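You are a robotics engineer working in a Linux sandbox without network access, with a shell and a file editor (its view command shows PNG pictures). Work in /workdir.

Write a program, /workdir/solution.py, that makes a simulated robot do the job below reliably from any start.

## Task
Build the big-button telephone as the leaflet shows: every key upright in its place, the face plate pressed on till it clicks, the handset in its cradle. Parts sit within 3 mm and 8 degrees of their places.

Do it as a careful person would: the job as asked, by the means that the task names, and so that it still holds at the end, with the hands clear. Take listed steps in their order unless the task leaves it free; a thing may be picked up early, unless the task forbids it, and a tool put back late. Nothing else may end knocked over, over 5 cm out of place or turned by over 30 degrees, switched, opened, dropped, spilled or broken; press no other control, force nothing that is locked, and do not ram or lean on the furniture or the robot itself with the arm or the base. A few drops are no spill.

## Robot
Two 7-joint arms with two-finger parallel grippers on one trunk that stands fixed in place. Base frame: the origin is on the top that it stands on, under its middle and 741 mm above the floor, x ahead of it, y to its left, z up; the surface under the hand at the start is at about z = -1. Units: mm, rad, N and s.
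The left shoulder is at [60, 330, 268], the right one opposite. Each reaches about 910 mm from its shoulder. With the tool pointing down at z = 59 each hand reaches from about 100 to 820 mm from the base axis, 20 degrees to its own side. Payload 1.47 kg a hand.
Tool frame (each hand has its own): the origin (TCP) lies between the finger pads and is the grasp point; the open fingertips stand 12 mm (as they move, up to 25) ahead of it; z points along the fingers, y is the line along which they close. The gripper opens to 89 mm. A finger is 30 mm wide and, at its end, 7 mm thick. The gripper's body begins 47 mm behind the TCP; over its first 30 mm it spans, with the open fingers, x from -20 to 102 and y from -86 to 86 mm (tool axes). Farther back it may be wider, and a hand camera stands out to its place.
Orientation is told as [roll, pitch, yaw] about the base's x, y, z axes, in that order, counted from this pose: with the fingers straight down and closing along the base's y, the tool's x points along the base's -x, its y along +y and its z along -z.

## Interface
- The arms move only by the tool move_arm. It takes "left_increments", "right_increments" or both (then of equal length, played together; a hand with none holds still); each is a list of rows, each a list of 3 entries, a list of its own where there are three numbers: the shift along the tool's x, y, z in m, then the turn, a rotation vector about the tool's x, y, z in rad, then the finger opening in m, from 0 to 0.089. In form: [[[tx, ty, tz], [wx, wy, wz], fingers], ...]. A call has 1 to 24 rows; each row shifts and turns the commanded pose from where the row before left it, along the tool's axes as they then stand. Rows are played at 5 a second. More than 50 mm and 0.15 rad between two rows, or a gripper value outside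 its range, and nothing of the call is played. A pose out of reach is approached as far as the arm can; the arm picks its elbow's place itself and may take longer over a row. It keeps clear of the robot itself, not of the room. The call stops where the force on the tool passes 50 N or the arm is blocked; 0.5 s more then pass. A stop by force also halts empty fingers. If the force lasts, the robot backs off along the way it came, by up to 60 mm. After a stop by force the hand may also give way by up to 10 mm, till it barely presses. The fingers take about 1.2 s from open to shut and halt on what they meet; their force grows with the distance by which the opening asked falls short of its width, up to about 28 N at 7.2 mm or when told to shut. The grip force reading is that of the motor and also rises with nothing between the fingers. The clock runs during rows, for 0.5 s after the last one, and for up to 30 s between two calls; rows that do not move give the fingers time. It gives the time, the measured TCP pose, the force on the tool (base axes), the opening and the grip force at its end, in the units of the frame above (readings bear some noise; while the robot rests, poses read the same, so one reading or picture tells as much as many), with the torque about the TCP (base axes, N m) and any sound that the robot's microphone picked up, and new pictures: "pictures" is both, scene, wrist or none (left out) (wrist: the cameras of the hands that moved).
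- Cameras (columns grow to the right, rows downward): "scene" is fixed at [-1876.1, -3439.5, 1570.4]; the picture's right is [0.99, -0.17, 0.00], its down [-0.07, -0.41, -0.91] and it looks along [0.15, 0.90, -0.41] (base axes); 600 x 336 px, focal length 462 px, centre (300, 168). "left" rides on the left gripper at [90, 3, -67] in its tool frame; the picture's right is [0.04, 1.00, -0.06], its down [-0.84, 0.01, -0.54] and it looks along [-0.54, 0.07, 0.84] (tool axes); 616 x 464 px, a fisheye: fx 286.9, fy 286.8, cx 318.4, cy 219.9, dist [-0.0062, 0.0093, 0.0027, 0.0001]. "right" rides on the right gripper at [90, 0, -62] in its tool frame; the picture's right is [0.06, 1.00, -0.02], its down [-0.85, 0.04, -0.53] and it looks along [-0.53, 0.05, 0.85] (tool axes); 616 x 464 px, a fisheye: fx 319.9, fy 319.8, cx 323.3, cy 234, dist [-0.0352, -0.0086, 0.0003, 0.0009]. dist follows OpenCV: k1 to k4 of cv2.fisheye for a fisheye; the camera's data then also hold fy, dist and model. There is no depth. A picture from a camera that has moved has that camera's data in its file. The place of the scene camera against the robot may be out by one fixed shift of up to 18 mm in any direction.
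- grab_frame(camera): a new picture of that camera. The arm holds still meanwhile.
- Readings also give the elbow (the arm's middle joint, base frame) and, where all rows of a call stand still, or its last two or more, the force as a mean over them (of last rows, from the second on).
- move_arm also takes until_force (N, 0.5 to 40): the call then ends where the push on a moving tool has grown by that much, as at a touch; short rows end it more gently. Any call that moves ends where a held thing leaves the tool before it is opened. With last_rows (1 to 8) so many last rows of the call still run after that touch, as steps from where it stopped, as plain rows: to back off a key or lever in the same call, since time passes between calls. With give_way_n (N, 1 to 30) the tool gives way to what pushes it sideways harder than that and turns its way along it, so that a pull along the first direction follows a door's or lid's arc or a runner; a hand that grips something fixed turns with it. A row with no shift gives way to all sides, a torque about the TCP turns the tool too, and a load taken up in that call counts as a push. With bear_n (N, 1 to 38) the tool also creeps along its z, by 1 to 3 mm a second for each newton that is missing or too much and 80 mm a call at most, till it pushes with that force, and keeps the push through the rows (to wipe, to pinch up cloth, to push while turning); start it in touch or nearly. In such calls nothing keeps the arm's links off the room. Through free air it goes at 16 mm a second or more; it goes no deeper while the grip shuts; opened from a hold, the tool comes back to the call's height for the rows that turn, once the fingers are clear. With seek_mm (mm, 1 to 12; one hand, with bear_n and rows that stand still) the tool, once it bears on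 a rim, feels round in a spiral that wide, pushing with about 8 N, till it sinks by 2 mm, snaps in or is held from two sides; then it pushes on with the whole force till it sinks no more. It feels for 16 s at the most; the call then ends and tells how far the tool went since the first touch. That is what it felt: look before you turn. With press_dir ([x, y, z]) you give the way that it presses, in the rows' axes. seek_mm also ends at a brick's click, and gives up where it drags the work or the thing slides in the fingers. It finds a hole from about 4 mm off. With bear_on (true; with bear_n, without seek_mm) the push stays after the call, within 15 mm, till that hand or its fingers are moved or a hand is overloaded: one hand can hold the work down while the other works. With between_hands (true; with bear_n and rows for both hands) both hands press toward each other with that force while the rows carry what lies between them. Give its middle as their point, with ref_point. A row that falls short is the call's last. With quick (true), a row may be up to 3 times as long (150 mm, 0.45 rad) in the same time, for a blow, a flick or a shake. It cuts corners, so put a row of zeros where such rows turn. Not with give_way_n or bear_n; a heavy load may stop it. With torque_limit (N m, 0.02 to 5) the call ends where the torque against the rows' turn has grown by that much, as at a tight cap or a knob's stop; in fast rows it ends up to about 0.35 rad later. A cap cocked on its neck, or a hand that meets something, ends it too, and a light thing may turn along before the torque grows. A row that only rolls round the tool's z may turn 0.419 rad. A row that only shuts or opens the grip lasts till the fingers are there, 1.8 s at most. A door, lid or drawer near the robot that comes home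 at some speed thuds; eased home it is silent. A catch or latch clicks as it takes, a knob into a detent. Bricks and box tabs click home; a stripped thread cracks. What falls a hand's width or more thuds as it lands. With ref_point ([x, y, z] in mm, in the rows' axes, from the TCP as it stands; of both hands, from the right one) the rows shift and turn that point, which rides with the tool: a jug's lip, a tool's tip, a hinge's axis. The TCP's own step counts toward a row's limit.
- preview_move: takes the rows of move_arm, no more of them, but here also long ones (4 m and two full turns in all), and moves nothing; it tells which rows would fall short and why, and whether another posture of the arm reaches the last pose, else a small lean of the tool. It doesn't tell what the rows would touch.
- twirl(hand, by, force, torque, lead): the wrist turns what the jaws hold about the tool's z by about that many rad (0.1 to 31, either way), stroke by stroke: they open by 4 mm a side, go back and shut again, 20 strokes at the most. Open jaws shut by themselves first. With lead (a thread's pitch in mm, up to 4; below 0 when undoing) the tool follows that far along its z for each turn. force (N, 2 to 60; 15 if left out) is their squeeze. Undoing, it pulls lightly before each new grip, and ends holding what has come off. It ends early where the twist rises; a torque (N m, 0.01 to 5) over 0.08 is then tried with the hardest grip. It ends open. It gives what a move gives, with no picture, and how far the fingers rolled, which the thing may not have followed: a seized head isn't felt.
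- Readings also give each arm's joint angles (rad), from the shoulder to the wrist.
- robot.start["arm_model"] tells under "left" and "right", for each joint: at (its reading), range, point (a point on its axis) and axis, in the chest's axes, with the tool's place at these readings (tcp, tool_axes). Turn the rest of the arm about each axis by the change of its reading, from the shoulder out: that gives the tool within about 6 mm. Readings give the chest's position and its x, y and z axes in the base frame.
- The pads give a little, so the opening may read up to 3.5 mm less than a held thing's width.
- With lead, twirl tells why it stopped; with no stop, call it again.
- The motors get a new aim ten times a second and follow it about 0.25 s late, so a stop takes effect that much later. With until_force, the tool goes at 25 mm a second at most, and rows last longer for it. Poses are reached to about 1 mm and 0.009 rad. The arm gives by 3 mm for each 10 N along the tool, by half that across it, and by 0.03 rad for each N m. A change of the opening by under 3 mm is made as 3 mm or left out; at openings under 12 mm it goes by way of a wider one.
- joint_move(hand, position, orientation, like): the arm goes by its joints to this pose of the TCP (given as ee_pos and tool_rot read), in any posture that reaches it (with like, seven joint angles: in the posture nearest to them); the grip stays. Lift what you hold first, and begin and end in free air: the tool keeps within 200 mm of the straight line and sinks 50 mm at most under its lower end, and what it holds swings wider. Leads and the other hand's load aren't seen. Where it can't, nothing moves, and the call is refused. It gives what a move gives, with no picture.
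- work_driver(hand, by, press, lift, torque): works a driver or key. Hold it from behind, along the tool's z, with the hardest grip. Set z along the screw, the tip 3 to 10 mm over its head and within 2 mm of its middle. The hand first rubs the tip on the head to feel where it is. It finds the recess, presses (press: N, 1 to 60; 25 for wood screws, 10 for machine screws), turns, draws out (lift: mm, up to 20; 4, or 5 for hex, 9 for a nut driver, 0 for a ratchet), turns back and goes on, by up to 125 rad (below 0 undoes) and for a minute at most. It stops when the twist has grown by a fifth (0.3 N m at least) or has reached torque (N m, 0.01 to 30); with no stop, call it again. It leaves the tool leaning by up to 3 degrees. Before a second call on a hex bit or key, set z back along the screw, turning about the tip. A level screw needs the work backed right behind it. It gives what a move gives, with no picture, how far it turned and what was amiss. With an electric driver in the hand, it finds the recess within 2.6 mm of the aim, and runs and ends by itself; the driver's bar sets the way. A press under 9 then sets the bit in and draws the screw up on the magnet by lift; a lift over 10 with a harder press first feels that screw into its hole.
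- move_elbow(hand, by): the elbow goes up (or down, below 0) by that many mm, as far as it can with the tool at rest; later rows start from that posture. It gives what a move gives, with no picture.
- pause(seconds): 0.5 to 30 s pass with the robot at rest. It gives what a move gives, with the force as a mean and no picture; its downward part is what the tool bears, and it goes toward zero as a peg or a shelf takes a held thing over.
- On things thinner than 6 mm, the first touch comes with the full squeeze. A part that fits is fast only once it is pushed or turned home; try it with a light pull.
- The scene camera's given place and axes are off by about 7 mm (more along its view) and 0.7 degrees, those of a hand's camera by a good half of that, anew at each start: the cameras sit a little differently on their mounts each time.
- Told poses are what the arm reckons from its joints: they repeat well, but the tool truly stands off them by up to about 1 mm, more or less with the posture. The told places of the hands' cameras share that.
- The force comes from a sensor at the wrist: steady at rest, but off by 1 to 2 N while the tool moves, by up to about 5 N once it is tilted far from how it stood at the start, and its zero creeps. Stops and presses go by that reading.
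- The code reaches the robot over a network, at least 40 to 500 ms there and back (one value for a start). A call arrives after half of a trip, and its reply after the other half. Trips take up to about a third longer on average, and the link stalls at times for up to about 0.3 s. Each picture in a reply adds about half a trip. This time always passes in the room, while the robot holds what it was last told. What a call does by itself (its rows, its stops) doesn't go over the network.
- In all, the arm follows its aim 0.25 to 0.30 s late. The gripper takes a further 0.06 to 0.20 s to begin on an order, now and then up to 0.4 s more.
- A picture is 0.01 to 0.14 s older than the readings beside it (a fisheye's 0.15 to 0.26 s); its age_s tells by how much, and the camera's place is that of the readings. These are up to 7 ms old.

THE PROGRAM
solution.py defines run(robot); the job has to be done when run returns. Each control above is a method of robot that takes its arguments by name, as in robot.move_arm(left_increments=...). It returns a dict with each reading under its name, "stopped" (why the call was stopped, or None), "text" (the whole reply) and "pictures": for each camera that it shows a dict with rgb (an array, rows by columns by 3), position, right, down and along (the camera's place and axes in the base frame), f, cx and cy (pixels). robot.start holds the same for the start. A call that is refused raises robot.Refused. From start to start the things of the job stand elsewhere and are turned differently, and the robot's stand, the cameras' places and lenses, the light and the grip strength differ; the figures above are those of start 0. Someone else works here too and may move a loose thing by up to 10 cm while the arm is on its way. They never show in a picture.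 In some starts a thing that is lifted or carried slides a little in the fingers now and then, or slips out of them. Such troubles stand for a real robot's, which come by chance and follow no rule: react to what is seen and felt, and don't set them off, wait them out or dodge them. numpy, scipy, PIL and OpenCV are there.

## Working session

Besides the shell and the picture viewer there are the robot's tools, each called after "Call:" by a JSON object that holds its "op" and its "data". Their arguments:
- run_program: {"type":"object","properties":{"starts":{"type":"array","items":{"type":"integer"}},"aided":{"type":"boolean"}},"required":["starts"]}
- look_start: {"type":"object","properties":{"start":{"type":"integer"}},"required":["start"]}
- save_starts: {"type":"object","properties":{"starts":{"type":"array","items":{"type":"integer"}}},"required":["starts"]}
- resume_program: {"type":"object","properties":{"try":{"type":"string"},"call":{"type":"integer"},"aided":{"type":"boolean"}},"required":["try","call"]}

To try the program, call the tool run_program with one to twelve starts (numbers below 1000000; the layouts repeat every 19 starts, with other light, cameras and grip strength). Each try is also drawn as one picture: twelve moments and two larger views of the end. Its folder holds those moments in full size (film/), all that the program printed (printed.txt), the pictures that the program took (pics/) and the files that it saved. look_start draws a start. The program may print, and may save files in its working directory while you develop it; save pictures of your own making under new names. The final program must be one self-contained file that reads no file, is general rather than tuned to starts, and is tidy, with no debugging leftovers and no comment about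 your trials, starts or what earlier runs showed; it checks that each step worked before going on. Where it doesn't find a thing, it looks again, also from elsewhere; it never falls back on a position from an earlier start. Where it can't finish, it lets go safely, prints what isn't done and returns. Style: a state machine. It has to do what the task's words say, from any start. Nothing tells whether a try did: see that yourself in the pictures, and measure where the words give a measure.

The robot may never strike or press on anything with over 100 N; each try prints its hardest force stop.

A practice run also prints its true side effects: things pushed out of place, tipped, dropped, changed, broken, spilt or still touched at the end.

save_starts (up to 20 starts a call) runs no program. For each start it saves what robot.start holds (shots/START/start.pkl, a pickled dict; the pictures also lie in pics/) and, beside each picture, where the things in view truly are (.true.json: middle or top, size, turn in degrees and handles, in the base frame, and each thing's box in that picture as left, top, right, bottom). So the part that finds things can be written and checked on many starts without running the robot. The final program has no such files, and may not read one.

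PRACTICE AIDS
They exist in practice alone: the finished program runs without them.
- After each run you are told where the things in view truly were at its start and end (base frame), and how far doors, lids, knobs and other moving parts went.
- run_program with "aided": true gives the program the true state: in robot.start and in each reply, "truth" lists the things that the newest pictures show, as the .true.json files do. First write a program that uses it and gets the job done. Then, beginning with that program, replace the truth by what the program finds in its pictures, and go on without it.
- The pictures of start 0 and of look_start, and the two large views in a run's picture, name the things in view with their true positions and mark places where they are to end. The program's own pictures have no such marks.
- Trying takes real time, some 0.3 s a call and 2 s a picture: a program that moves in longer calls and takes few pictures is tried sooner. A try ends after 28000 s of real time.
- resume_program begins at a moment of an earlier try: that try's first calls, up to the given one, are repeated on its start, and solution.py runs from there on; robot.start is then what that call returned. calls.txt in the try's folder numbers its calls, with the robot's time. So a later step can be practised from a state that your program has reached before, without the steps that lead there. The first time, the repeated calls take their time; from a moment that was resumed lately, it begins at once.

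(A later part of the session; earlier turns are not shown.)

```bash
cd /workdir && cat src/70_machine*
```

```text
# --------------------------------------------------------------------------- the state machine

class State(enum.Enum):
    SURVEY = "survey"
    CHOOSE = "choose"
    SEARCH = "search"
    INSPECT = "inspect"
    PICK = "pick"
    ALIGN = "align"
    INSERT = "insert"
    PRESS = "press"
    CHECK = "check"
    SET_ASIDE = "set_aside"
    REGROUP = "regroup"
    WITHDRAW = "withdraw"
    DONE = "done"


class Builder:
    """Each state is a method that does one step and gives the state that follows."""

    MOST_SETBACKS = 10
    LOOKOUTS = [(270, -90), (430, -60), (430, -310), (260, -320), (120, -150), (120, 130), (430, 180), (270, 400),
                (430, 430), (20, -170), (20, 170), (200, -480)]

    def __init__(self, robot):
        self.robot = robot
        self.arms = [Arm(robot, "left"), Arm(robot, "right")]
        self.bench = Bench(self.arms)
        self.planner = Planner(self.bench)
        self.arm = self.arms[1]
        self.part = self.grasp = self.close_up = self.target = self.last_seen = None
        self.holding = self.housing_in_doubt = False
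        self.setbacks = collections.Counter()
        self.visits = collections.Counter()

    def run(self, state=State.SURVEY):
        while state is not State.DONE:
            state = trace_state(self, state)  # DEV
            if state is State.DONE: break  # DEV
            try:
                state = getattr(self, state.value)()
            except (Setback, self.robot.Refused) as setback:
                state = self.recover(state, setback)

    def recover(self, state, setback):
        print(f"{self.part.name if self.part else 'housing'}, {state.value}: {setback}")
        self.setbacks[self.part] += 1
        self.holding = self.holding and self.arm.width > self.grasp.width - 4
        if state is State.WITHDRAW:
            return State.DONE
        if self.setbacks[self.part] > self.MOST_SETBACKS + self.holding:
            return State.WITHDRAW
        if self.holding:
            return State.ALIGN if state is State.INSERT and self.setbacks[self.part] % 2 else State.SET_ASIDE
        return State.SURVEY if self.part is None else State.INSPECT if state is State.REGROUP else State.REGROUP

    # ----- moves that the states share

    def travel(self, *targets, **options):
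        """Takes the working hand to the first of the targets that there is a way to."""
        points = self.grasp.points() if self.holding else hand_points(round(max(self.arm.opening, options.get("opening", 0))))
        for target in targets:
            poses = self.planner.route(self.arm, target, points)
            if poses:
                self.follow(poses, **options)
                return True
        return False

    def follow(self, poses, **options):
        """Plays poses that lie in free air."""
        stopped = self.arm.play(poses, **options)
        if self.holding:
            self.last_seen = self.arm.pose(self.grasp.held.p)
        if stopped:
            raise Setback(stopped)
        self.arm.trust_readings()

    def park(self):
        arm = self.arm
        if not self.travel(*(Pose((x, 450 * arm.outward, 330), tool_axes(np.pi)) for x in (320, 370))):
            raise Setback("no way to park the hand")
        if arm.elbow_swing > 0.5:
            arm.relax()

    def use(self, arm):
        if arm is not self.arm:
            self.park()
            self.arm = arm

    def look_from(self, eye, *attitudes):
        """A view with the camera at `eye`, in the first (yaw, lean) that the working arm can take up, or None."""
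        poses = [Pose(eye, tool_axes(*attitude)) @ Pose(-self.arm.camera_in_tool.p) for attitude in attitudes]
        poses = [pose for pose in poses if self.planner.is_free(self.arm, pose, hand_points(WIDE_OPEN), 12.0)]
        return self.arm.look() if self.travel(*poses[:3], opening=WIDE_OPEN, picture=True) else None

    def look_down_at(self, spot, height):
        """A view from above a spot, with either hand, or None."""
        for arm in sorted(self.arms, key=lambda arm: -arm.outward * spot[1] - 150 * (arm is self.arm)):
            self.use(arm)
            heading = np.arctan2(spot[1] - arm.shoulder[1], spot[0] - arm.shoulder[0])
            attitudes = [(heading + arm.outward * aside, lean) for lean in (0.35, 0.55) for aside in (0.5, 1.1, 1.8, 2.8, -0.8)]
            view = self.look_from((spot[0], spot[1], self.bench.housing.floor + height), *attitudes)
            if view:
                return view
        return None

    def refit_housing(self, view, part_pose):
        """The housing has some play in its brackets. Tells False if a view that should show it does not."""
        housing, blocks = self.bench.housing, self.bench.seated_blocks() + self.part.blocks(part_pose)
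        if np.sum(housing.edges_in(view, blocks)[:, 2] >= 0) < 40:
            trace("refit hidden")  # DEV
            return True
        before = housing.pose
        share = housing.refit([view], (2, 2, 0.5, 0.02, 1e-5), (8, 4, 2, 2), blocks=blocks, least_share=0.5)
        trace("refit %.2f" % share, housing.pose, housing.pose.p - before.p, len(housing.edges_in(view, blocks)))  # DEV
        housing.pose, self.housing_in_doubt = housing.pose.at_height(before.p[2]), share < 0.5
        return not self.housing_in_doubt

    def feel_deck(self):
        """Touches the housing's deck, and makes the heights that the camera tells agree with those of the fingertips."""
        arm, housing = self.arm, self.bench.housing
        spot = housing.spot(Housing.BARE_SPOT).raised(tip_length(0.0))
        poses = [spot @ Pose(R=tool_axes(yaw)) for yaw in (np.pi / 2, -np.pi / 2)]
        poses.sort(key=lambda pose: abs(arm.twist(pose)))
        if not self.travel(*(pose.raised(14) for pose in poses), opening=0.0, settle=3):
            raise Setback("no way to the housing's deck")
        arm.go(arm.aim.raised(-24), step=3.0, until_force=3.0)
        arm.play([], settle=2, bear_n=5.0)
        error = (arm.pose.p[2] - spot.p[2]) * UP
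        trace("deck felt", error[2])  # DEV
        self.follow(arm.line(arm.aim.raised(15)))
        if norm(error) > 4:
            raise Setback("the deck is not felt where it was seen")
        housing.pose = housing.pose.moved(error)
        arm.mount_error = arm.mount_error.moved(error @ (arm.pose @ arm.camera_in_tool).R)

    # ----- states

    def survey(self):
        """Finds the housing and the leaflet, learns how each camera sits, and notes the parts in view."""
        bench, overviews, scales = self.bench, [], []
        for arm in self.arms:
            self.use(arm)
            side, shift = arm.outward, 40 * spin(2.4 * self.setbacks[None])[0] * min(self.setbacks[None], 2)
            view = self.look_from(np.array([290.0, 40 + 150 * side, 400.0]) + shift, (0.2 * side, 0.25))
            housing = view and Housing.find(view)
            if not housing:
                raise Setback("the housing does not show")
            bench.housing, views = housing, [view]
            for yaw, lean, back, height in ((0.0, 0.5, 0, 150), (1.4 * side, -0.2, 110, 130), (2.8 * side, 0.15, 60, 140)):
                views.append(self.look_from(housing.pose.p + spin(yaw) @ (-back, 0, height), (yaw, lean), (yaw + 0.3 * side, lean)))
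            share = housing.refit(list(filter(None, views)), (10, 10, 10, 0.05, 0.05), (30, 20, 12, 8, 4, 2, 2), (4, 0.01), least_share=0.55)
            trace("CAL %.2f" % share, housing.pose, "%.4f" % housing.scale, arm.mount_error.p, turn_vector(arm.mount_error.R) * 100)  # DEV
            if share < 0.55 or not all(views):
                raise Setback("the views of the housing do not agree")
            self.feel_deck()
            overviews.append(view)
            scales.append(housing.scale)
        view = self.look_from(housing.pose((0, 10, 320)), (housing.pose.yaw + np.pi / 2, -0.45), (housing.pose.yaw + 1.3, -0.45))
        if not view:
            raise Setback("no view of the leaflet")
        bench.leaflet = Leaflet.find(view, housing)
        bench.fixtures.append(bench.leaflet)
        housing.scale = np.mean(scales)
        bench.lay_out()
        for view in overviews[::-1]:
            bench.notice(view, [part for part in bench.parts if not part.pose and part not in bench.keys], housing.floor)
        return State.CHOOSE

    def choose(self):
        for arm in self.arms:
            arm.clicked = False
        self.part = next((part for part in self.bench.parts if not part.seated), None)
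        self.last_seen = None
        return State.INSPECT if self.part else State.WITHDRAW

    def search(self):
        """Looks for the part where it was last seen, then from the lookouts all over the table."""
        bench, part = self.bench, self.part
        spots = sorted(self.LOOKOUTS, key=lambda spot: self.visits[spot])
        if self.last_seen is not None:
            spots = [tuple(self.last_seen[:2])] + sorted(spots, key=lambda spot: norm(self.last_seen[:2] - spot))
        for spot in spots:
            view = self.look_down_at(spot + 30 * spin(2.4 * self.visits[spot])[0, :2], 225)
            self.visits[spot] += 1
            if not view:
                continue
            bench.notice(view, [other for other in bench.parts if not other.pose and not other.seated], bench.housing.floor)
            if not part.pose and part.handled and norm(bench.housing.pose.p[:2] - spot) < 200:
                bench.notice(view, [part], bench.housing.pose.p[2] + 3)
            if part.pose:
                return State.INSPECT
        self.setbacks[part] += 3
        raise Setback("not found")

    def inspect(self):
        """Looks at the part from close by, with the hand turned as it will take it."""
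        part, bench = self.part, self.bench
        if not part.pose:
            return State.SEARCH
        self.last_seen = part.pose.p
        for grasp in self.planner.grasps(part, self.arms, self.arm)[:8]:
            self.use(grasp.arm)
            if self.travel(*self.planner.viewpoints(grasp), opening=grasp.opening, picture=True):
                break
        else:
            part.forget()
            raise Setback("out of reach")
        self.close_up, expected = self.arm.look(), part.pose
        part.forget()
        bench.notice(self.close_up, bench.keys, expected.p[2] if part in bench.keys else bench.housing.floor)
        if part not in bench.keys:
            pose, share = part.settle(expected, self.close_up)
            trace("inspect %.2f" % share, pose)  # DEV
            if share > 0.7 and part.has_its_colour(self.close_up, pose):
                bench.note(part, pose, share)
        if not part.pose:
            raise Setback("not where it was")
        if part.PRESS and bench.is_started(part):
            return State.PRESS
        return State.PICK if norm(part.pose.p - expected.p) < 30 else State.INSPECT

    def pick(self):
        """Measures the part once more from just above it, and takes it."""
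        part, arm = self.part, self.arm
        for grasp in self.planner.grasps(part, [arm], arm)[:6]:
            tool = grasp.tool_for(part.pose)
            above = tool.raised(part.grip_depth + 14)
            way = self.planner.route(arm, above, hand_points(grasp.opening))
            if way and arm.can_follow(way + [tool]):
                break
        else:
            raise Setback("no way to take it")
        self.follow(way, opening=grasp.opening, picture=True)
        pose, share = part.measure([self.close_up, arm.look()])
        trace("pick %.2f" % share, pose, "lean %.2f open %d" % (grasp.lean, grasp.opening), trace_error(part, pose))  # DEV
        if share < 0.55:
            raise Setback("it has moved")
        part.pose, self.grasp, tool = pose, grasp, grasp.tool_for(pose)
        self.follow(arm.line(tool.at_height(max(arm.aim.p[2], tool.p[2] + 12))))
        if arm.go(tool, step=8.0, until_force=5.0):
            if arm.pose.p[2] - tool.p[2] > part.grip_depth - 3.5:
                raise Setback("the fingers met something")
            arm.go(arm.aim.raised(1.5))
        arm.grip(0.0)
        if abs(arm.width - grasp.width + 0.5) > 3.0:
            arm.grip(grasp.opening)
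            raise Setback("the fingers did not close on it as they should")
        grasp.close_on(pose)
        self.holding = part.handled = True
        self.follow(arm.line(arm.aim.raised(14), step=7.0))
        return State.ALIGN if grasp.lean < grasp.MOST_LEAN else State.SET_ASIDE

    def measure_hold(self, view):
        """Sees how the part sits between the fingers now; it may have slid or swung there."""
        grasp, best = self.grasp, (None, 0.0)
        for held in grasp.slides():
            pose, share = self.part.fit(view.tool @ held, [view], (0.6, 0.3, 2, 0.01, 0.05, 0.01), 6.0, view.tool.R)
            if share > best[1] + 0.05:
                best = view.tool.inverse() @ pose, share
            if share > 0.8:
                break
        held, share = best
        trace("hold %.2f" % share, "d", held.p - grasp.held.p, "deg", np.degrees(turn_vector(held.R @ grasp.held.R.T)), trace_error(self.part, view.tool @ held)) if held else None  # DEV
        if share < 0.55:
            raise Setback("it does not sit in the fingers as it did")
        grasp.held = held

    def align(self):
        """Carries the part over its seat and measures it against the housing there."""
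        part, arm, grasp = self.part, self.arm, self.grasp
        for _, yaw in self.planner.placings(grasp, arm.twist_now()):
            above = self.bench.housing.spot(part.SEAT * (1, 1, 0) + part.HOVER) @ Pose(R=spin(yaw))
            if self.travel(grasp.tool_for(above), picture=True):
                break
        else:
            raise Setback("held so, it cannot be brought to its seat")
        view = arm.look()
        self.measure_hold(view)
        if grasp.lean > grasp.MOST_LEAN:
            return State.SET_ASIDE
        if not self.refit_housing(view, view.tool @ grasp.held):
            raise Setback("the housing is not seen where it was")
        self.target = grasp.tool_for(self.bench.seat(part) @ Pose(R=spin(yaw)))
        return State.INSERT

    def insert(self):
        """Lowers the part into its seat as far as the fingers have room, and lets go."""
        part, arm, grasp, target = self.part, self.arm, self.grasp, self.target
        entry, fingers = part.scale * part.ENTRY, hand_points(round(grasp.width))
        neighbours = self.bench.seated_blocks() if part in self.bench.keys else []
        rest = next(height for height in np.arange(part.RELEASE, 30, 0.25) if clearance(target.raised(height)(fingers), neighbours) > 0)
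        if entry - rest < 1.2:
            raise Setback("held too deep to go in beside its neighbours")

        def height():
            return arm.pose.p[2] - target.p[2]

        self.follow(arm.line(target.at_height(arm.aim.p[2]), target.raised(entry + 4), step=12.0), settle=1)
        for _ in range(2):
            if arm.correction(target):
                self.follow([arm.correction(target)], settle=1)
        trace("over", (arm.pose @ grasp.held).p - (target @ grasp.held).p, np.degrees(turn_vector(arm.pose.R @ target.R.T)), "entry %.1f rest %.1f" % (entry, rest))  # DEV
        bottom = target.p[2] + (rest or -4.0)
        arm.go(arm.aim.at_height(bottom), step=3.0, until_force=5.0)
        trace("height %.1f" % height(), arm.force)  # DEV
        if height() > max(rest + 1.0, 2.5):
            arm.bear(6.0)
            trace("height after push %.1f" % height(), arm.force, arm.pose.p - target.p)  # DEV
            if height() > entry - 2.0:
                arm.seek()
                trace("height after seek %.1f" % height(), arm.force, arm.pose.p - target.p)  # DEV
            arm.ease()
            if height() > max(entry - 2.0, rest + 1.0):
                arm.go(arm.aim.raised(12), step=6.0)
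                raise Setback("it does not go in")
        self.let_go()
        return State.PRESS if part.PRESS else State.CHECK

    def let_go(self):
        arm = self.arm
        arm.play([], opening=self.grasp.width + 3, settle=4, give_way_n=1.5)
        self.holding, self.part.pose = False, arm.pose @ self.grasp.held
        self.follow(arm.line(arm.aim.raised(self.part.grip_depth + 5), step=8.0))

    def press(self):
        """Pushes the part home with the fingertips, giving way sideways so that it stays straight."""
        part, arm = self.part, self.arm
        spot, opening = part.PRESS
        top = self.bench.seat(part) @ Pose(part.scale * np.array(spot) + tip_length(opening) * UP)
        homes = [top @ Pose(R=tool_axes(grip[0] + flip)) for grip in part.GRIPS for flip in (0.0, np.pi)]
        home = min(homes, key=lambda pose: abs(arm.twist(pose) - arm.twist_now()))
        above = home.raised(part.scale * part.ENTRY + 4)
        if norm(arm.aim.p[:2] - home.p[:2]) < 8 and norm(turn_vector(arm.aim.R @ home.R.T)) < 0.3:
            self.follow(arm.line(above), opening=opening, settle=3)
        elif not self.travel(above, opening=opening, settle=3):
            raise Setback("no way to press it")
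        arm.go(home.raised(-6), step=4.0, until_force=3.0)
        heights = [arm.pose.p[2] - home.p[2]]
        for force in (10.0, 18.0, 26.0, 33.0, 38.0):
            if heights[-1] < -4:
                break
            arm.bear(force)
            heights.append(arm.pose.p[2] - home.p[2])
            at_rest = heights[-1] < 1.2 and heights[-2] - heights[-1] < 0.6
            if heights[-1] > part.ENTRY - 1.5 or (arm.clicked if part.CLICKS else at_rest):
                break
        trace("press", np.round(heights, 1), arm.force, arm.clicked)  # DEV
        arm.ease()
        self.follow(arm.line(arm.aim.raised(15)))
        if abs(heights[-1]) > 1.8:
            raise Setback("it is not home")
        return State.CHECK

    def check(self):
        """Sees whether the part sits in its place, with a second look from elsewhere if in doubt."""
        part, bench = self.part, self.bench
        self.follow(self.arm.line(self.arm.aim.at_height(bench.housing.pose.p[2] + 75)), opening=60.0, picture=True)
        for look in (self.arm.look, lambda: self.look_down_at(bench.seat(part).p, 180)):
            view = look()
            if view and self.refit_housing(view, bench.seat(part)) and bench.shows_seated(view, part):
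                part.seated = True
                return State.CHOOSE
        raise Setback("it is not seen in its place")

    def set_aside(self):
        """Puts the part down on a free spot of the mat, to take it anew."""
        arm, grasp = self.arm, self.grasp
        for pose in itertools.islice(self.planner.resting_places(grasp), 6):
            if self.travel(grasp.tool_for(pose.raised(22))):
                arm.go(grasp.tool_for(pose.raised(-12)), step=4.0, until_force=3.0)
                self.let_go()
                return State.REGROUP
        raise Setback("no free spot to put it down")

    def regroup(self):
        """Gets ready for another attempt: eases the arm's posture and, if need be, finds the housing anew."""
        if self.arm.elbow_swing > 0.8:
            self.park()
        view = self.housing_in_doubt and self.look_down_at(self.bench.housing.pose.p, 300)
        if view:
            self.bench.find_housing_again(view)
        return State.INSPECT

    def withdraw(self):
        """Tells what is left undone, puts down what the hand still holds, and takes the hand away."""
        for part in self.bench.parts:
            if not part.seated:
                print(f"Not done: the {part.name} is not in its place.")
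        if not self.bench.parts:
            print("Not done: the housing could not be measured, so nothing is built.")
        if self.holding:
            self.arm.go(self.arm.aim.at_height(self.bench.housing.floor), step=5.0, until_force=3.0)
            self.let_go()
        self.park()
        return State.DONE


def run(robot):
    Builder(robot).run()
```

```bash
cd /workdir && cat dev/build.sh dev/trace.py dev/ed.py dev/summ.py; ls runs | tail -30
```

```text
#!/bin/bash
# usage: build.sh final | dev [extra files]
cd /workdir
mode=$1; shift
if [ "$mode" = final ]; then
  cat src/*.py | grep -v '# DEV$' > solution.py
else
  cat src/*.py dev/trace.py "$@" > solution.py
fi
python3 -m py_compile solution.py && wc -l solution.py


# DEV-ONLY tracing
import pickle, time, sys, io, base64, zlib
np.set_printoptions(precision=2, suppress=True, linewidth=220)
_N = [0]; _T0 = time.time(); TRUTH = {}; FRESH = {}; CALLS = [0]; STOP_AT = None
TRUE_NAME = dict(zip(["key " + c for c in "123456789*0#"], [n + " keycap" for n in "one two three four five six seven eight nine star zero hash".split()]))
TRUE_NAME.update({"circuit board": "telephone circuit board", "speaker": "speaker capsule", "display": "display module", "face plate": "face plate", "handset": "cordless handset"})
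def trace(*a): print("   ", *a)
def _truth(r):
    if r.get("pictures"):
        FRESH.clear()
        for t in r.get("truth") or []: TRUTH[t["name"]] = FRESH[t["name"]] = t
def trace_error(part, pose):
    t = FRESH.get(TRUE_NAME[part.name])
    if not t or "yaw" not in t: return ""
    return "TRUE-est %s yaw %.0f tilt %.0f" % ((t["centre"] - pose(part.size * (0, 0, .5))).round(1), np.degrees(wrap(np.radians(t["yaw"]) - pose.yaw)), t["tilt"])
def trace_move(arm, now, options):
    r = arm.reply; _truth(r); e = arm.pose.p - now[-1].p
    extra = [l for l in r["text"].split("\n") if not l.startswith(("time", "left_", "right_", "chest", "stopped", "left joints", "right joints"))]
    print("      mv", arm.side[0], "t%.1f" % r["time"], "n%d" % len(now), arm.pose.p, "rot", np.degrees(arm.reading("tool_rot")).round(1), "e", e.round(1), "F", arm.force, "w", arm.width, r[arm.side + "_grip_force"],
          "q", arm.reading("joint angles").round(1), {k: v for k, v in options.items() if k not in ("pictures", "press_dir")} or "", r["stopped"] or "", extra or "")
def trace_view(v):
    r = v.arm.reply; _truth(r)
    d = dict(picture={k: x for k, x in r["pictures"][v.arm.side].items() if k != "rgb"}, png=cv2.imencode(".png", np.asarray(r["pictures"][v.arm.side]["rgb"]))[1], side=v.arm.side,
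             tool=(v.tool.p, v.tool.R), width=v.opening, mount=(v.arm.mount_error.p, v.arm.mount_error.R), truth=dict(TRUTH), time=r["time"])
    pickle.dump(d, open("w%03d.pkl" % _N[0], "wb")); v.number = _N[0]; print("      view", _N[0], trace_rest(v.arm)); _N[0] += 1
    return v
REST = False
def trace_rest(arm):
    if not REST: return ""
    r = arm.robot.pause(seconds=0.5)
    return "rest %s %s" % (np.subtract(r[arm.side + "_ee_pos"], arm.reading("ee_pos")), np.degrees(np.subtract(r[arm.side + "_tool_rot"], arm.reading("tool_rot"))))
def _p(P): return None if P is None else (P.p.tolist(), P.R.tolist())
def snapshot(b, state):
    B = b.bench; g = b.grasp
    return dict(state=state.value, arm=b.arms.index(b.arm), arms=[(_p(a.aim), a.opening, _p(a.mount_error), _p(a.camera_in_tool), a.shoulder.tolist()) for a in b.arms],
                housing=(_p(B.housing.pose), float(B.housing.scale)), leaflet=(_p(B.fixtures[-1].pose), B.fixtures[-1].half.tolist()),
                parts=[(_p(p.pose), float(p.certainty), p.seated) for p in B.parts], part=B.parts.index(b.part) if b.part else None, holding=bool(b.holding), target=_p(b.target),
                grasp=g and (_p(g.held), float(g.width), float(g.opening)), last_seen=None if b.last_seen is None else b.last_seen.tolist())
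def restore(b, d):
    P = lambda x: None if x is None else Pose(*x); B = b.bench
    for a, (aim, o, m, c, s) in zip(b.arms, d["arms"]): a.aim, a.opening, a.mount_error, a.camera_in_tool = P(aim), o, P(m), P(c)
    b.robot.start["pictures"] = {}
    b.arm = b.arms[d["arm"]]; B.housing = Housing(P(d["housing"][0]), d["housing"][1]); B.lay_out()
    h = np.array(d["leaflet"][1]); B.leaflet = Box(-h, h, P(d["leaflet"][0])); B.fixtures.append(B.leaflet)
    for p, (pose, c, s) in zip(B.parts, d["parts"]): p.pose, p.certainty, p.seated = P(pose), c, s
    b.part = None if d["part"] is None else B.parts[d["part"]]; b.holding = d["holding"]; b.target = P(d["target"])
    b.last_seen = None if d["last_seen"] is None else np.array(d["last_seen"])
    if d["grasp"] and b.part: b.grasp = Grasp(b.arm, b.part, P(d["grasp"][0]), *d["grasp"][1:])
    return State(d["state"])
def trace_state(b, state):
    t = max(a.reply["time"] for a in b.arms)
    print("##", state.value, b.part.name if b.part else "", "t%.1f cpu %.0f real %.0f" % (t, time.process_time(), time.time() - _T0))
    if b.bench.parts: open("states.txt", "a").write(repr((t, snapshot(b, state))) + "\n")
    return HOOK(b, state)
def fake_start(robot):
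    pic = dict(rgb=np.zeros((4, 4, 3)), f=1, cx=0, cy=0, dist=[0] * 4, right=[1, 0, 0], down=[0, 1, 0], along=[0, 0, 1], position=[0, 0, 0])
    robot.start["pictures"] = dict(left=pic, right=pic)
    robot.start.setdefault("arm_model", {s: dict(point=[0, [60, y, 0]]) for s, y in (("left", 330), ("right", -330))})
def HOOK(b, state): return state
def run(robot):
    _truth(robot.start)
    sys.stdout = open("log.txt", "w")
    try: MAIN(robot)
    except Exception:
        import traceback; traceback.print_exc(file=sys.stdout); print("CRASH", traceback.format_exc()[-300:], file=sys.__stdout__)
    finally:
        pickle.dump(dict(truth=TRUTH), open("end.pkl", "wb")); sys.stdout.flush(); sys.stdout = sys.__stdout__
def MAIN(robot): Builder(robot).run()
import glob
def sub(f, a, b):
    f = glob.glob(f"/workdir/src/{f}*.py")[0] if not f.endswith(".py") else f
    s = open(f).read(); assert s.count(a) == 1, (f, s.count(a), a); open(f, "w").write(s.replace(a, b, 1))
def between(f, a, b, new):
    """replaces from the start of a up to the start of b"""
    f = glob.glob(f"/workdir/src/{f}*.py")[0] if not f.endswith(".py") else f
    s = open(f).read(); i = s.index(a); j = s.index(b, i + 1) if b else len(s); open(f, "w").write(s[:i] + new + s[j:])
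"""summ.py RUNGLOB : one compact block a run"""
import sys; sys.path.insert(0, "/workdir/dev")
from off import *
short = lambda n: n[-1] if n.startswith("key") else n[:4]
for d in sorted(glob.glob("/workdir/runs/" + sys.argv[1])):
    run = os.path.basename(d); text = open(d + "/log.txt").read()
    S = steps(run) if os.path.exists(d + "/states.txt") else []
    last = re.findall(r"## .*", text)[-1]
    print("==", run, last[3:], "| felt", " ".join("%.1f" % float(x) for x in re.findall(r"deck felt (\S+)", text)), "| cal", *re.findall(r"(?:CAL|leaflet) (\S+)", text), "| previews", text.count("preview"),
          "| seeks", "".join(short(s["name"]) + " " for s in S if "after seek" in "".join(s["lines"])), "| aside", *[short(s["name"]) for s in S if s["state"] == "set_aside"])
    odd = []
    for s in S:
        L = "\n".join(s["lines"])
        for m in re.finditer(r"hold (\S+) d \[(.*?)\] deg \[(.*?)\]", L):
            dd, a = np.array(m[2].split(), float), np.array(m[3].split(), float)
            if float(m[1]) < .68 or norm(dd) > 2.2 or abs(a).max() > 4: odd.append("%s hold %s %s %.0f" % (short(s["name"]), m[1], dd.round(1), a[1]))
        for m in re.finditer(r"    (pick|inspect|refit|check) (\d\S+)", L):
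            if float(m[2]) < (.45 if m[1] == "check" and s["name"][0] == "c" else .68): odd.append("%s %s %s" % (short(s["name"]), m[1], m[2]))
    if odd: print("    odd:", "; ".join(odd)[:330])
    for l, n in collections.Counter(l[:130] for l in text.splitlines() if re.match(r"[a-zA-Z]", l) and not l.startswith("Not done")).items(): print("    !", l, "x%d" % n if n > 1 else "")
    for m in set(re.findall(r"heard: ([^']*)", text)) - {"snap"}: print("    heard", m)
    if os.path.exists(d + "/end.pkl") and S:
        T = pickle.load(open(d + "/end.pkl", "rb"))["truth"]
        if "Not done" in text: print("    NOT DONE")
        elif "telephone base" in T:
            B, _ = bench_of(S[-1]["snap"]); worst = []
            for p in B.parts:
                t = T.get(TRUE_NAME[p.name])
                if t: 
                    e = B.seat(p).local(np.array(t["centre"])) - p.size * (0, 0, .5); yaw = min(abs(wrap(np.radians(t["yaw"]) - B.housing.pose.yaw - y)) for y in p.TURNS) * (len(p.TURNS) < 3)
                    if norm(e) > 1.8 or t["tilt"] > 2 or yaw > .04: worst.append("%s %s t%d y%.0f" % (short(p.name), e.round(1), t["tilt"], np.degrees(yaw)))
            if worst: print("    end:", "; ".join(worst))
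004_start5
006_start5
007_start5
008_start13
008_start7
009_start13
010_start13
011_start13
012_start18
012_start2
012_start5
013_start15
013_start17
013_start4
013_start6
013_start8
013_start9
014_start0
014_start1
014_start10
014_start11
014_start12
014_start14
014_start16
014_start17
014_start3
014_start6
014_start7
014_start8
015_start17
```

```bash
cd /workdir && cat /tmp/x.py; cut -c1-260 runs/015_start17/log.txt | head -60; cat dev/data.py; cat dev/off.py
```

```text
def MAIN(robot):
    b = Builder(robot); L, R = b.arms
    out = lambda *a: print(*a, file=sys.__stdout__)
    for mover, parked in ((L, R), (R, L)):
        s = parked.outward
        b.arm = mover; b.park(); mover.relax(); b.arm = parked; b.park(); parked.relax()
        b.arm = mover; b.travel(Pose((280, 60 * s, 150), tool_axes(-s * np.pi / 2)))
        for pos, like in (((320, 450, 330), (-0.4, -0.7, 0)), ((320, 450, 330), (0.9, -1.1, -0.7)), ((480, 440, 330), (-0.3, 0, 0)), ((480, 440, 330), (0.7, 0, -1.0)), ((480, 440, 330), (1.5, 0, -1.8)), ((480, 440, 330), (2.4, 0, -2.7)), ((480, 440, 330), (-1.5, 0, 1.2)), ((200, 640, 330), (-1.15, -.5, 0))):
            try: parked.reply = robot.joint_move(hand=parked.side, position=[pos[0], pos[1] * s, pos[2]], orientation=[0, 0, 3.14], like=[*like, 2.0, 0, 1.4, -.3]); parked.aim = parked.pose
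            except robot.Refused as e: out("refused", pos, like, str(e)[:80]); continue
            row = []
            for x, y in ((114, 191), (179, 285), (150, 250), (199, 335), (80, 175), (0, 200)):
                t = ""
                for k in range(-3, 4):
                    T = Pose((x, y * s, 32), tool_axes(-s * np.pi / 2 + k * .8)); A = Pose(mover.aim.p, T.R)
                    r = robot.preview_move(**{mover.side + "_increments": mover.rows([A, T.raised(50), T])})["text"]
                    t += "." if "fall short" not in r else "O" if "other arm" in r else "B" if "body" in r else "x"
                row.append(t)
            out(parked.side[0], parked.reading("joint angles")[:4].round(1), *row)
      mv l t5.8 n24 [320.5 449.7 329.9] rot [   0.1    0.2 -180. ] e [ 0.5 -0.3 -0.1] F [ 0.  -0.2 -0.1] w 88.8 0.1 q [-0.1 -0.7 -0.2  2.3 -0.1  1.5 -0.3]   
      mv l t7.1 n1 [320.8 449.3 329.9] rot [  0.1   0.2 179.9] e [ 0.7 -0.6 -0.1] F [ 0.  -0.3 -0.1] w 88.8 0.1 q [-0.4 -0.7 -0.   2.3 -0.   1.5 -0.4] {'relax': 1}  
      mv r t12.9 n24 [ 319.6 -450.2  330.4] rot [ -0.2   0.2 179.7] e [-0.4 -0.2  0.4] F [-0.1  0.2 -0.1] w 88.8 0.2 q [ 0.1 -0.7 -0.3  2.3 -0.2  1.5 -0.2]   
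      mv r t14.4 n1 [ 319.4 -450.5  330.8] rot [ -0.1   0.1 179.9] e [-0.5 -0.5  0.7] F [ 0.  -0.1  0. ] w 88.8 0.1 q [-0.4 -0.7 -0.   2.3 -0.   1.5 -0.4] {'relax': 1}  
      mv l t18.6 n15 [280.  -60.4 150.3] rot [ 0.2 -0.1 90.1] e [ 0.  -0.4  0.3] F [ 0.  -0.2 -0.2] w 88.8 0.1 q [ 0.3  0.   0.8  2.2 -0.   0.9 -0.5]   
      mv r t116.5 n6 [ 319.2 -450.8  329.7] rot [  0.1  -0.2 179.9] e [-0.8 -0.8 -0.3] F [-0.1  0.2  0.7] w 88.8 0.0 q [-0.4 -0.7 -0.   2.3 -0.   1.5 -0.4]   
      mv r t118.3 n1 [ 319.2 -450.7  329.6] rot [  0.1  -0.2 180. ] e [-0.6 -0.5 -0.3] F [-0.1  0.3  0.6] w 88.8 0.2 q [-0.4 -0.7 -0.   2.3 -0.   1.5 -0.4] {'relax': 1}  
      mv l t122.4 n15 [319.4 451.  330. ] rot [   0.     0.  -179.8] e [-0.6  1.   0. ] F [-0.2 -0.2 -0.2] w 88.8 0.1 q [-0.4 -0.7 -0.   2.3 -0.   1.5 -0.4]   
      mv l t123.4 n1 [319.5 451.  330.2] rot [  -0.2    0.1 -179.9] e [-0.4  0.7  0.2] F [-0.2 -0.1 -0.3] w 88.8 0.0 q [-0.4 -0.7 -0.   2.3 -0.   1.5 -0.4] {'relax': 1}  
      mv r t128.2 n15 [280.7  59.2 151. ] rot [  0.1   0.  -90.2] e [ 0.7 -0.8  1. ] F [-0.3  0.4  0.7] w 88.8 0.1 q [ 0.3  0.   0.8  2.2 -0.   0.9 -0.5]   
"""cases(glob): every saved view with its state, part, bench and truth"""
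import sys; sys.path.insert(0, "/workdir/dev")
from off import *
import off, multiprocessing
off.trace = lambda *a: None; off.trace_error = lambda *a: ""
cv2.setNumThreads(1)
def runs(g): return [os.path.basename(d) for d in sorted(sum((glob.glob("/workdir/runs/" + x) for x in g.split(",")), [])) if os.path.exists(d + "/states.txt")]
def cases(run, want=lambda s: True):
    for s in steps(run):
        if s["views"] and want(s):
            V = load(run, s["views"])
            for n in s["views"]:
                B, p = bench_of(s["snap"]); yield s, V[n], B, p
def truth_of(v, p):
    t = v.truth.get(TRUE_NAME[p.name])
    if not t or "yaw" not in t: return None, 0
    P = true_pose(t).raised(-p.size[2] / 2)
    return P, t.get("tilt", 0)
def error_of(v, p, pose):
    """error across the line of sight (mm) and in yaw (deg)"""
    t = v.truth[TRUE_NAME[p.name]]; e = pose(p.size * (0, 0, .5)) - t["centre"]; r = t["centre"] - v.camera.p; r /= norm(r)
    yaw = np.arctan2(pose.R[1, 0], pose.R[0, 0])
    return norm(e - r * (e @ r)), np.degrees(min(abs(wrap(np.radians(t["yaw"]) - yaw - y)) for y in p.TURNS)) * (len(p.TURNS) < 3)
def pmap(f, items):
    with multiprocessing.Pool(2) as P: return [x for r in P.map(f, items, 1) for x in r]
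"""offline loading of the library and saved views"""
import glob, pickle, os, sys, time
_src = "".join(open(f).read() for f in sorted(glob.glob("/workdir/src/*.py")))
open("/tmp/lib_all.py", "w").write(_src)
exec(compile(_src, "/tmp/lib_all.py", "exec"))
np.set_printoptions(precision=2, suppress=True, linewidth=220)
def trace(*a): print("   ", *a)
def trace_view(v): return v
class FakeArm(Arm):
    def __init__(self, side):
        self.side = side; self.mount_error = Pose(); self.outward = 1 if side == "left" else -1
        self.shoulder = np.array([60., 330 * self.outward, 268.])
    pose = None; width = None
def load(run, numbers=None, final_mount=True):
    if not os.path.isdir(run): run = glob.glob(f"/workdir/runs/{run}")[0]
    arms = {s: FakeArm(s) for s in ("left", "right")}; views = {}
    for f in sorted(glob.glob(run + "/w*.pkl")):
        if numbers is not None and min(numbers) > 8 and int(f[-7:-4]) not in numbers: continue
        n = int(f[-7:-4]); d = pickle.load(open(f, "rb")); a = arms[d["side"]]
        a.mount_error = Pose(*d["mount"])
        if numbers is not None and n not in numbers: continue
        pic = dict(d["picture"], rgb=cv2.imdecode(d["png"], 1))
        a.reply = {"pictures": {a.side: pic}}; a.pose = Pose(*d["tool"]); a.width = d["width"]
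        v = View(a); v.truth = d["truth"]; v.raw = pic["rgb"]; v.number = n; v.time = d["time"]; views[n] = v
        a.camera_in_tool = a.pose.inverse() @ v.told
    return views
def save(name, rgb): cv2.imwrite("/workdir/view/" + name, np.clip(rgb, 0, 255).astype(np.uint8)[..., ::-1] if rgb.ndim == 3 else np.clip(rgb, 0, 255).astype(np.uint8))
def tile(ims, cols, labels=None):
    h = max(i.shape[0] for i in ims); w = max(i.shape[1] for i in ims); rows = -(-len(ims) // cols)
    out = np.zeros((rows * h, cols * w, 3), np.uint8)
    for k, i in enumerate(ims):
        i = np.ascontiguousarray(np.clip(i if i.ndim == 3 else np.dstack([i] * 3), 0, 255).astype(np.uint8))
        if labels is not None: cv2.putText(i, str(labels[k]), (3, 14), 0, .5, (255, 60, 60), 1, cv2.LINE_AA)
        out[k // cols * h:k // cols * h + i.shape[0], k % cols * w:k % cols * w + i.shape[1]] = i
    return out
def crop(v, point, half, zoom, marks=()):
    c = v.project(np.array(point, float)); M = np.array([[zoom, 0, zoom * (half - c[0])], [0, zoom, zoom * (half - c[1])]])
    im = cv2.warpAffine(v.raw, M, (int(2 * half * zoom),) * 2, flags=cv2.INTER_CUBIC)
    for k, pts in enumerate(marks):
        for p in v.project(np.asarray(pts, float).reshape(-1, 3)) @ M[:, :2].T + M[:, 2]:
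            cv2.circle(im, tuple((p * 16).astype(int).tolist()), 16, [(255, 0, 0), (255, 255, 0), (0, 255, 255), (255, 0, 255)][k % 4], -1, cv2.LINE_AA, 4)
    return im
def true_pose(t): return Pose(t["centre"], spin(np.radians(t["yaw"])))
def ruled(v, P, hx, hy, sp, s=1.0, gain=1.0, every=10):
    """rectified picture in frame P (y up) with nominal-scale ticks"""
    im = np.ascontiguousarray(np.clip(v.colours(plane_grid(P, hx * s, hy * s, sp * s))[::-1] * gain, 0, 255).astype(np.uint8))
    h, w = im.shape[:2]
    for x in range(-int(hx // every) * every, int(hx) + 1, every):
        for y in range(-int(hy // every) * every, int(hy) + 1, every):
            cv2.circle(im, (int(round((w - 1) / 2 + x / sp)), int(round((h - 1) / 2 - y / sp))), 2 if x % 50 == 0 and y % 50 == 0 else 1, (255, 255, 0) if x == 0 or y == 0 else (255, 0, 0), -1)
    return im
TRUE_NAME = dict(zip(["key " + c for c in "123456789*0#"], [n + " keycap" for n in "one two three four five six seven eight nine star zero hash".split()]))
TRUE_NAME.update({"circuit board": "telephone circuit board", "speaker": "speaker capsule", "display": "display module", "face plate": "face plate", "handset": "cordless handset"})
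def steps(run):
    """list of dict(state, name, snap, views, lines)"""
    d = glob.glob(f"/workdir/runs/{run}")[0]; out = []
    snaps = [eval(l.replace("np.float64", "").replace("np.True_", "True").replace("np.False_", "False"))[1] for l in open(d + "/states.txt")]; cur = None
    for l in open(d + "/log.txt"):
        if l.startswith("## ") and not l.startswith("## survey"):
            w = l.split(); cur = dict(state=w[1], name=" ".join(w[2:-5]), snap=snaps[len(out)], views=[], lines=[]); out.append(cur)
        elif cur is not None:
            if l.startswith("      view"): cur["views"].append(int(l.split()[1]))
            cur["lines"].append(l.rstrip())
    return out
_benches = {}
def bench_of(snap):
    s = snap["housing"][1]
    if s not in _benches:
        B = _benches[s] = Bench([FakeArm("left"), FakeArm("right")]); B.housing = Housing(Pose(), s); B.lay_out()
        h = np.array(snap["leaflet"][1]); B.leaflet = Box(-h, h, Pose(*snap["leaflet"][0])); B.fixtures.append(B.leaflet)
    B = _benches[s]; B.housing.pose = Pose(*snap["housing"][0])
    for p, (pose, c, seated) in zip(B.parts, snap["parts"]): p.pose, p.certainty, p.seated = pose and Pose(*pose), c, seated
    return B, (B.parts[snap["part"]] if snap["part"] is not None else None)
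```

View /workdir/start0/pics/000_left.png

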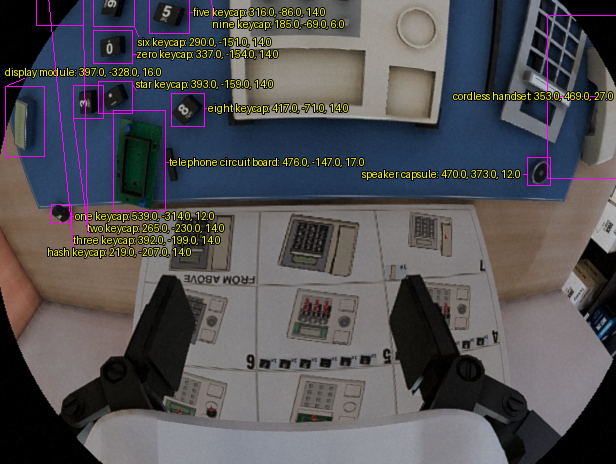

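```bash
cd /workdir && cat runs/015_start17/printed.txt; export OMP_NUM_THREADS=1 OPENBLAS_NUM_THREADS=1; python3 dev/summ.py '014_*' | cut -c1-330
```

```text
r [-0.1 -0.7 -0.2  2.3] OOOOOOO BBOBB.. BOOOOOO .B.B... OOOOOOO OOOOOOO
r [ 0.5 -0.9 -0.6  2.3] .BBB... BBOBB.. BBOBBBB .O.B... ...BO.. OOOOOOO
r [-0.3 -0.2  0.   1.9] OOOOOOO BBOOB.. OOOOOOO .B.B... OOOOOOO OOOOOOO
r [ 0.6 -0.2 -0.8  1.9] .BBB... BBOBB.. BBOBBBB .O.B... ...B... OOOOOOO
r [ 1.4  0.6 -2.   1.9] OOOOOOO BBOBB.. OOOOOOO .O.B... OOOOOOO OOOOOOO
r [ 2.2  0.2 -2.6  1.9] .BBB... BBBBB.. BBOBBBB .B.B... ...B... .BBOBB.
r [-1.2 -0.2  0.8  1.9] OOOOOOO OOOOOOO OOOOOOO OOOOOOO ...B... .BBOBB.
r [-0.6 -0.5 -0.4  2.2] OOOOOOO OOOOOOO OOOOOOO .B.B... OOOOOOO OOOOOOO
l [-0.1 -0.7 -0.2  2.3] OOOOOOO ..BBOBB OOOOOOB ...B.B. OOOOOOO OOOOOOO
l [ 0.5 -0.9 -0.6  2.3] ...BBB. ..BBOBB BBBBOBB ...B.O. ..OB... OOOOOOO
l [-0.3 -0.2  0.   1.9] OOOOOOO ..BOOBB OOOOOOO ...B.B. OOOOOOO OOOOOOO
l [ 0.8 -0.3 -0.9  1.9] ...BBB. ..BBOBB BBBBOBB ...B.O. ...B... OOOOOBO
l [ 1.3 -0.6 -1.2  1.9] ...BBB. ..BBOBB BBBBOBB ...B.O. ...O... .BOOBB.
l [ 2.2  0.2 -2.6  1.9] ...BBB. ..BBBBB BBBBOBB ...B.B. ...B... .BBOBB.
l [-1.2 -0.2  0.8  1.9] OOOOOOO OOOOOOO OOOOOOO OOOOOOO ...B... .BBOBB.
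l [-0.6 -0.5 -0.4  2.2] OOOOOOO OOOOOOO OOOOOOO ...B.B. OOOOOOO OOOOOOO
== 014_start0 withdraw key 1 t572.7 cpu 55 real 836 | felt 0.3 0.2 | cal 0.94 0.89 0.68 | previews 0 | seeks  | aside disp disp disp disp
    odd: disp hold 0.54 [0.7 0.3 0. ] 1; disp hold 0.55 [0.9 0.5 0.6] 1; disp pick 0.12; disp inspect 0.37; disp hold 0.45 [0.2 0.3 0.4] -1; disp hold 0.54 [ 1.1  0.2 -0.4] 2; disp inspect 0.66; disp hold 0.58 [ 1.3  0.1 -0.6] 2; disp check 0.58
    ! display, align: it does not sit in the fingers as it did x4
    ! display, pick: it has moved 
    ! display, inspect: not where it was x5
    ! key 1, search: not found x3
    NOT DONE
== 014_start1 withdraw  t841.8 cpu 43 real 1632 | felt -0.3 0.3 | cal 0.93 0.93 0.80 | previews 55 | seeks  | aside
== 014_start10 withdraw key 0 t746.8 cpu 38 real 1577 | felt 0.4 -0.1 | cal 0.97 0.93 0.83 | previews 0 | seeks 5 6 * 0  | aside
    odd: 0 hold 0.62 [ 0.   0.  -0.1] 1; 0 check 0.51; 0 check 0.37
    ! key 0, check: it is not seen in its place 
    ! key 0, pick: the fingers met something 
    ! key 0, pick: no way to take it x2
    ! key 0, inspect: out of reach x7
    NOT DONE
== 014_start11 withdraw display t548.3 cpu 117 real 826 | felt -0.1 0.5 | cal 0.93 0.92 0.83 | previews 0 | seeks  | aside disp
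    odd: disp hold 0.36 [ 0.8 -0.1  0.6] 1; disp inspect 0.58; disp inspect 0.24; disp inspect 0.49; disp inspect 0.58; disp inspect 0.17; disp inspect 0.24; disp inspect 0.41; disp inspect 0.16; disp inspect 0.54
    ! display, align: it does not sit in the fingers as it did 
    ! display, inspect: not where it was x9
    ! display, inspect: out of reach 
    NOT DONE
== 014_start12 withdraw display t388.1 cpu 55 real 609 | felt 0.1 -0.1 | cal 0.93 0.94 0.75 | previews 0 | seeks  | aside disp disp disp disp
    odd: disp inspect 0.32; disp pick 0.62; disp hold 0.49 [ 1.  -0.2  0.5] 1; disp pick 0.52; disp pick 0.58; disp hold 0.52 [-10.3  -1.1  11. ] -2; disp pick 0.54; disp pick 0.56; disp hold 0.46 [ 0.7 -0.2  0.9] 1; disp pick 0.54; disp pick 0.54; disp pick 0.57; disp hold 0.46 [0.5 0.1 0.2] 1; disp pick 0.54; disp pick 0.54
    ! display, inspect: not where it was 
    ! display, align: it does not sit in the fingers as it did x4
    ! display, pick: it has moved x6
    NOT DONE
== 014_start14 withdraw  t977.4 cpu 47 real 1890 | felt 0.1 0.5 | cal 0.93 0.95 0.79 | previews 3 | seeks 9  | aside
    odd: disp inspect 0.51; # hold 0.94 [0.5 0.2 2.6] -0
    ! display, inspect: not where it was 
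    end: 2 [ 0.9 -0.3  0.2] t3 y1
== 014_start16 withdraw key 0 t890.0 cpu 49 real 1728 | felt -0.2 0.4 | cal 0.91 0.90 0.82 | previews 3 | seeks 1 0  | aside 6
    odd: 6 hold 0.85 [1.1 0.2 3.1] 5; 0 pick 0.65; 0 hold 0.66 [ 0.5  0.2 -0. ] 3; 0 check 0.61; 0 check 0.51
    ! key 2, inspect: not where it was 
    ! key 0, check: it is not seen in its place 
    ! key 0, pick: no way to take it 
    ! key 0, inspect: out of reach x8
    ! key 0, pick: the fingers met something 
    NOT DONE
== 014_start17 withdraw key 7 t578.6 cpu 47 real 1273 | felt -0.2 0.7 | cal 0.92 0.94 0.83 | previews 225 | seeks 3  | aside 7 7 7 7 7 7 7 7 7 7 7
    odd: disp inspect 0.49
    ! display, inspect: not where it was 
    ! key 7, align: held so, it cannot be brought to its seat 
    ! key 7, set_aside: no free spot to put it down x11
    ! key 7, withdraw: no way to park the hand 
    NOT DONE
== 014_start3 withdraw key 4 t678.4 cpu 38 real 1054 | felt -0.1 0.6 | cal 0.93 0.93 0.78 | previews 21 | seeks  | aside
    ! key 4, inspect: not where it was x11
    NOT DONE
== 014_start6 withdraw circuit board t344.2 cpu 41 real 422 | felt 0.2 0.1 | cal 0.94 0.95 0.75 | previews 0 | seeks  | aside
    odd: circ inspect 0.00
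    ! circuit board, align: stopped in row 8 (right hand): the held thing left the tool; the commanded pose is now the measured one 
    ! circuit board, inspect: not where it was 
    ! circuit board, search: not found x3
    NOT DONE
== 014_start7 withdraw  t750.5 cpu 39 real 1615 | felt 0.5 0.2 | cal 0.95 0.90 0.81 | previews 0 | seeks 8  | aside
    odd: face hold 0.84 [ 2.4 -0.  -0.7] 1
    end: face [-234.7  -16.2  -14.8] t0 y2
== 014_start8 withdraw  t1096.3 cpu 58 real 1960 | felt 0.1 1.2 | cal 0.93 0.96 0.81 | previews 15 | seeks 3 6  | aside
    odd: disp inspect 0.45; disp inspect 0.66; disp inspect 0.66; disp inspect 0.67; disp inspect 0.66
    ! display, inspect: not where it was x9
    end: 2 [-0.1 -1.4 -0.3] t3 y0; 5 [-0.  -1.1 -0.3] t3 y1
```

```bash
cd /workdir && cat dev/t_disp.py; cat dev/t_find.py; cat dev/t_gal.py
```

```text
import sys; sys.path.insert(0, "/workdir/dev")
from data import *
LY=np.array([0.1,-0.9,0.8]); F=17.3*UP; S=Display.SIZE; I=(61.6,21.2)
VAR={"now":Display.EDGES,
"any/ly":np.vstack([rectangle_edges(F,S,ANY_CHANGE,2.0),rectangle_edges(F,I,LY,2.5)]),
"any/any":np.vstack([rectangle_edges(F,S,ANY_CHANGE,2.0),rectangle_edges(F,I,ANY_CHANGE,2.5)]),
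"any/both":np.vstack([rectangle_edges(F,S,ANY_CHANGE,2.5),rectangle_edges(F,I,ANY_CHANGE,3.5),rectangle_edges(F,I,LY,2.5)]),
"ly":rectangle_edges(F,I,LY,1.5)}
def one(run):
    out=[]; rng=np.random.default_rng(0); cnt=collections.Counter()
    for s,v,B,p in cases(run,lambda s:s["name"]=="display" and s["state"] in("inspect","pick","align","check")):
        T,tilt=truth_of(v,p)
        if T is None or norm(T.p-v.camera.p)>200 or not v.sees(T(F)[None])[0] or cnt[s["state"]]>2: continue
        cnt[s["state"]]+=1
        for rep in range(3):
            sd={"inspect":3,"pick":1.5,"align":.5,"check":.4}[s["state"]]; P=T.moved(rng.normal(0,sd,3)*(1,1,.5),UP*rng.normal(0,sd*.015))
            for k,E in VAR.items():
                p.EDGES=E
                if s["state"]=="align": pose,share=p.fit(P,[v],(0.6,0.3,2,0.01,0.05,0.01),6.0,v.tool.R)
                elif s["state"]=="check": pose,share=p.fit(P,[v],(0.7,0.7,0.7,0.01,0.01,0.05),3.0)
                else: pose,share=p.fit(P,[v],(6,6,4,.08,.08,.1),7.0)
                out.append((s["state"],k,share,*error_of(v,p,pose)))
    return out
R=pmap(one,runs("012*,013*,014*"))
for st in ("inspect","pick","align","check"):
    for k in VAR:
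        a=np.array([r[2:] for r in R if r[:2]==(st,k)]); print(st,k,len(a),"share",np.percentile(a[:,0],[0,5,25,50]),"err",np.percentile(a[:,1],[50,95,100]),"yaw",a[:,2].max().round(1))
import sys; sys.path.insert(0, "/workdir/dev")
from data import *
tilts=TILTS if len(sys.argv)>4 else ()
def one(run):
    out=[]; cnt=0
    for s,v,B,p in cases(run,lambda s:s["state"] in("search",)):
        cnt+=1
        if cnt>int(sys.argv[2]): break
        for p in B.parts:
            T,tilt=truth_of(v,p)
            if p in B.keys or p.seated or T is None or not re.search(sys.argv[3],p.name): continue
            t=time.process_time(); F=[(pose,c) for pose,c in p.search(v,B.housing.floor,tilts) if not B.is_buried(v,p,pose)]; t=time.process_time()-t; good=0
            for pose,c in F:
                e,y=error_of(v,p,pose)
                if p.TINTS and c>.6: p.has_its_colour(v,pose); out.append(("tint",e<6,0,p.name,p.last))
                if e<6 and y<10: good=max(good,c)
                elif c>good: out.append(("bad",run,v.number,p.name,c,e,(pose.p,pose.R)))
            if norm((T.p-v.camera.p)[:2])+p.size.max()/3<1.0*(v.camera.p[2]-T.p[2]-p.FACE) and v.sees(T(p.scale*p.edges(1e3*UP)[:,:3])).mean()>.9: out.append(("true",run,v.number,p.name,good,t,(T.p,T.R),tilt))
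    return out
R=pmap(one,runs(sys.argv[1])); ims=[];labs=[]
for name in sorted({r[3] for r in R}):
    G=sorted([r for r in R if r[0]=="true" and r[3]==name],key=lambda r:r[4]); F=sorted([r for r in R if r[0]=="bad" and r[3]==name],key=lambda r:-r[4])
    print(name,len(G),"t %.1f"%np.mean([r[5] for r in G] or [0]),"low",np.array([r[4] for r in G[:8]]),"med %.2f"%np.median([r[4] for r in G] or [0]),"false",np.array([r[4] for r in F[:8]]))
    for ok in (True,False):
        a=np.array([r[4] for r in R if r[:2]==("tint",ok) and r[3]==name])
        if len(a): print("  tint",ok,len(a),*np.percentile(a,[0,50,100],axis=0))
    for r in G[:4]+F[:4]:
        s,v,B,p=[c for c in cases(r[1],lambda s:r[2] in s["views"]) if c[1].number==r[2]][0]; p=[p for p in B.parts if p.name==name][0]; pose=Pose(*r[6])
        half=.8*p.size.max()*v.pixels_per_mm(pose.p); ims.append(crop(v,pose(7*UP),half,70/half,[pose(p.scale*p.edges(pose.local(v.camera.p))[::3,:3])]*(r[0]=="bad"))); labs.append("%s:%d %.2f t%d"%(r[1][9:],r[2],r[4],np.degrees(pose.tilt)))
save("m.png",tile([255*(i/255.)**.75 for i in ims],8,labs))
"""t_gal.py GLOB partname state [size] [cols] [per run]: crops of a part at its true pose in the views of a state"""
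import sys; sys.path.insert(0, "/workdir/dev")
from off import *
g, name, state = sys.argv[1:4]; size, cols, per = (list(map(int, sys.argv[4:])) + [200, 6, 1][len(sys.argv) - 4:])
ims, labs = [], []
for d in sorted(sum((glob.glob("/workdir/runs/" + x) for x in g.split(",")), [])):
    run = os.path.basename(d)
    if not os.path.exists(d + "/states.txt"): continue
    for st in state.split(","):
        for s in [s for s in steps(run) if s["name"] == name and s["state"] == st and s["views"]][:per]:
            v = load(run, [s["views"][0]])[s["views"][0]]; B, p = bench_of(s["snap"]); c = np.array(v.truth[TRUE_NAME[name]]["centre"]) if v.truth else p.pose.p
            half = .68 * p.size.max() * v.pixels_per_mm(c); ims.append(crop(v, c, half, size / 2 / half)); labs.append(run[2] + ":" + run[9:] + " %d" % v.number)
save("m.png", tile(ims, cols, labs))
```

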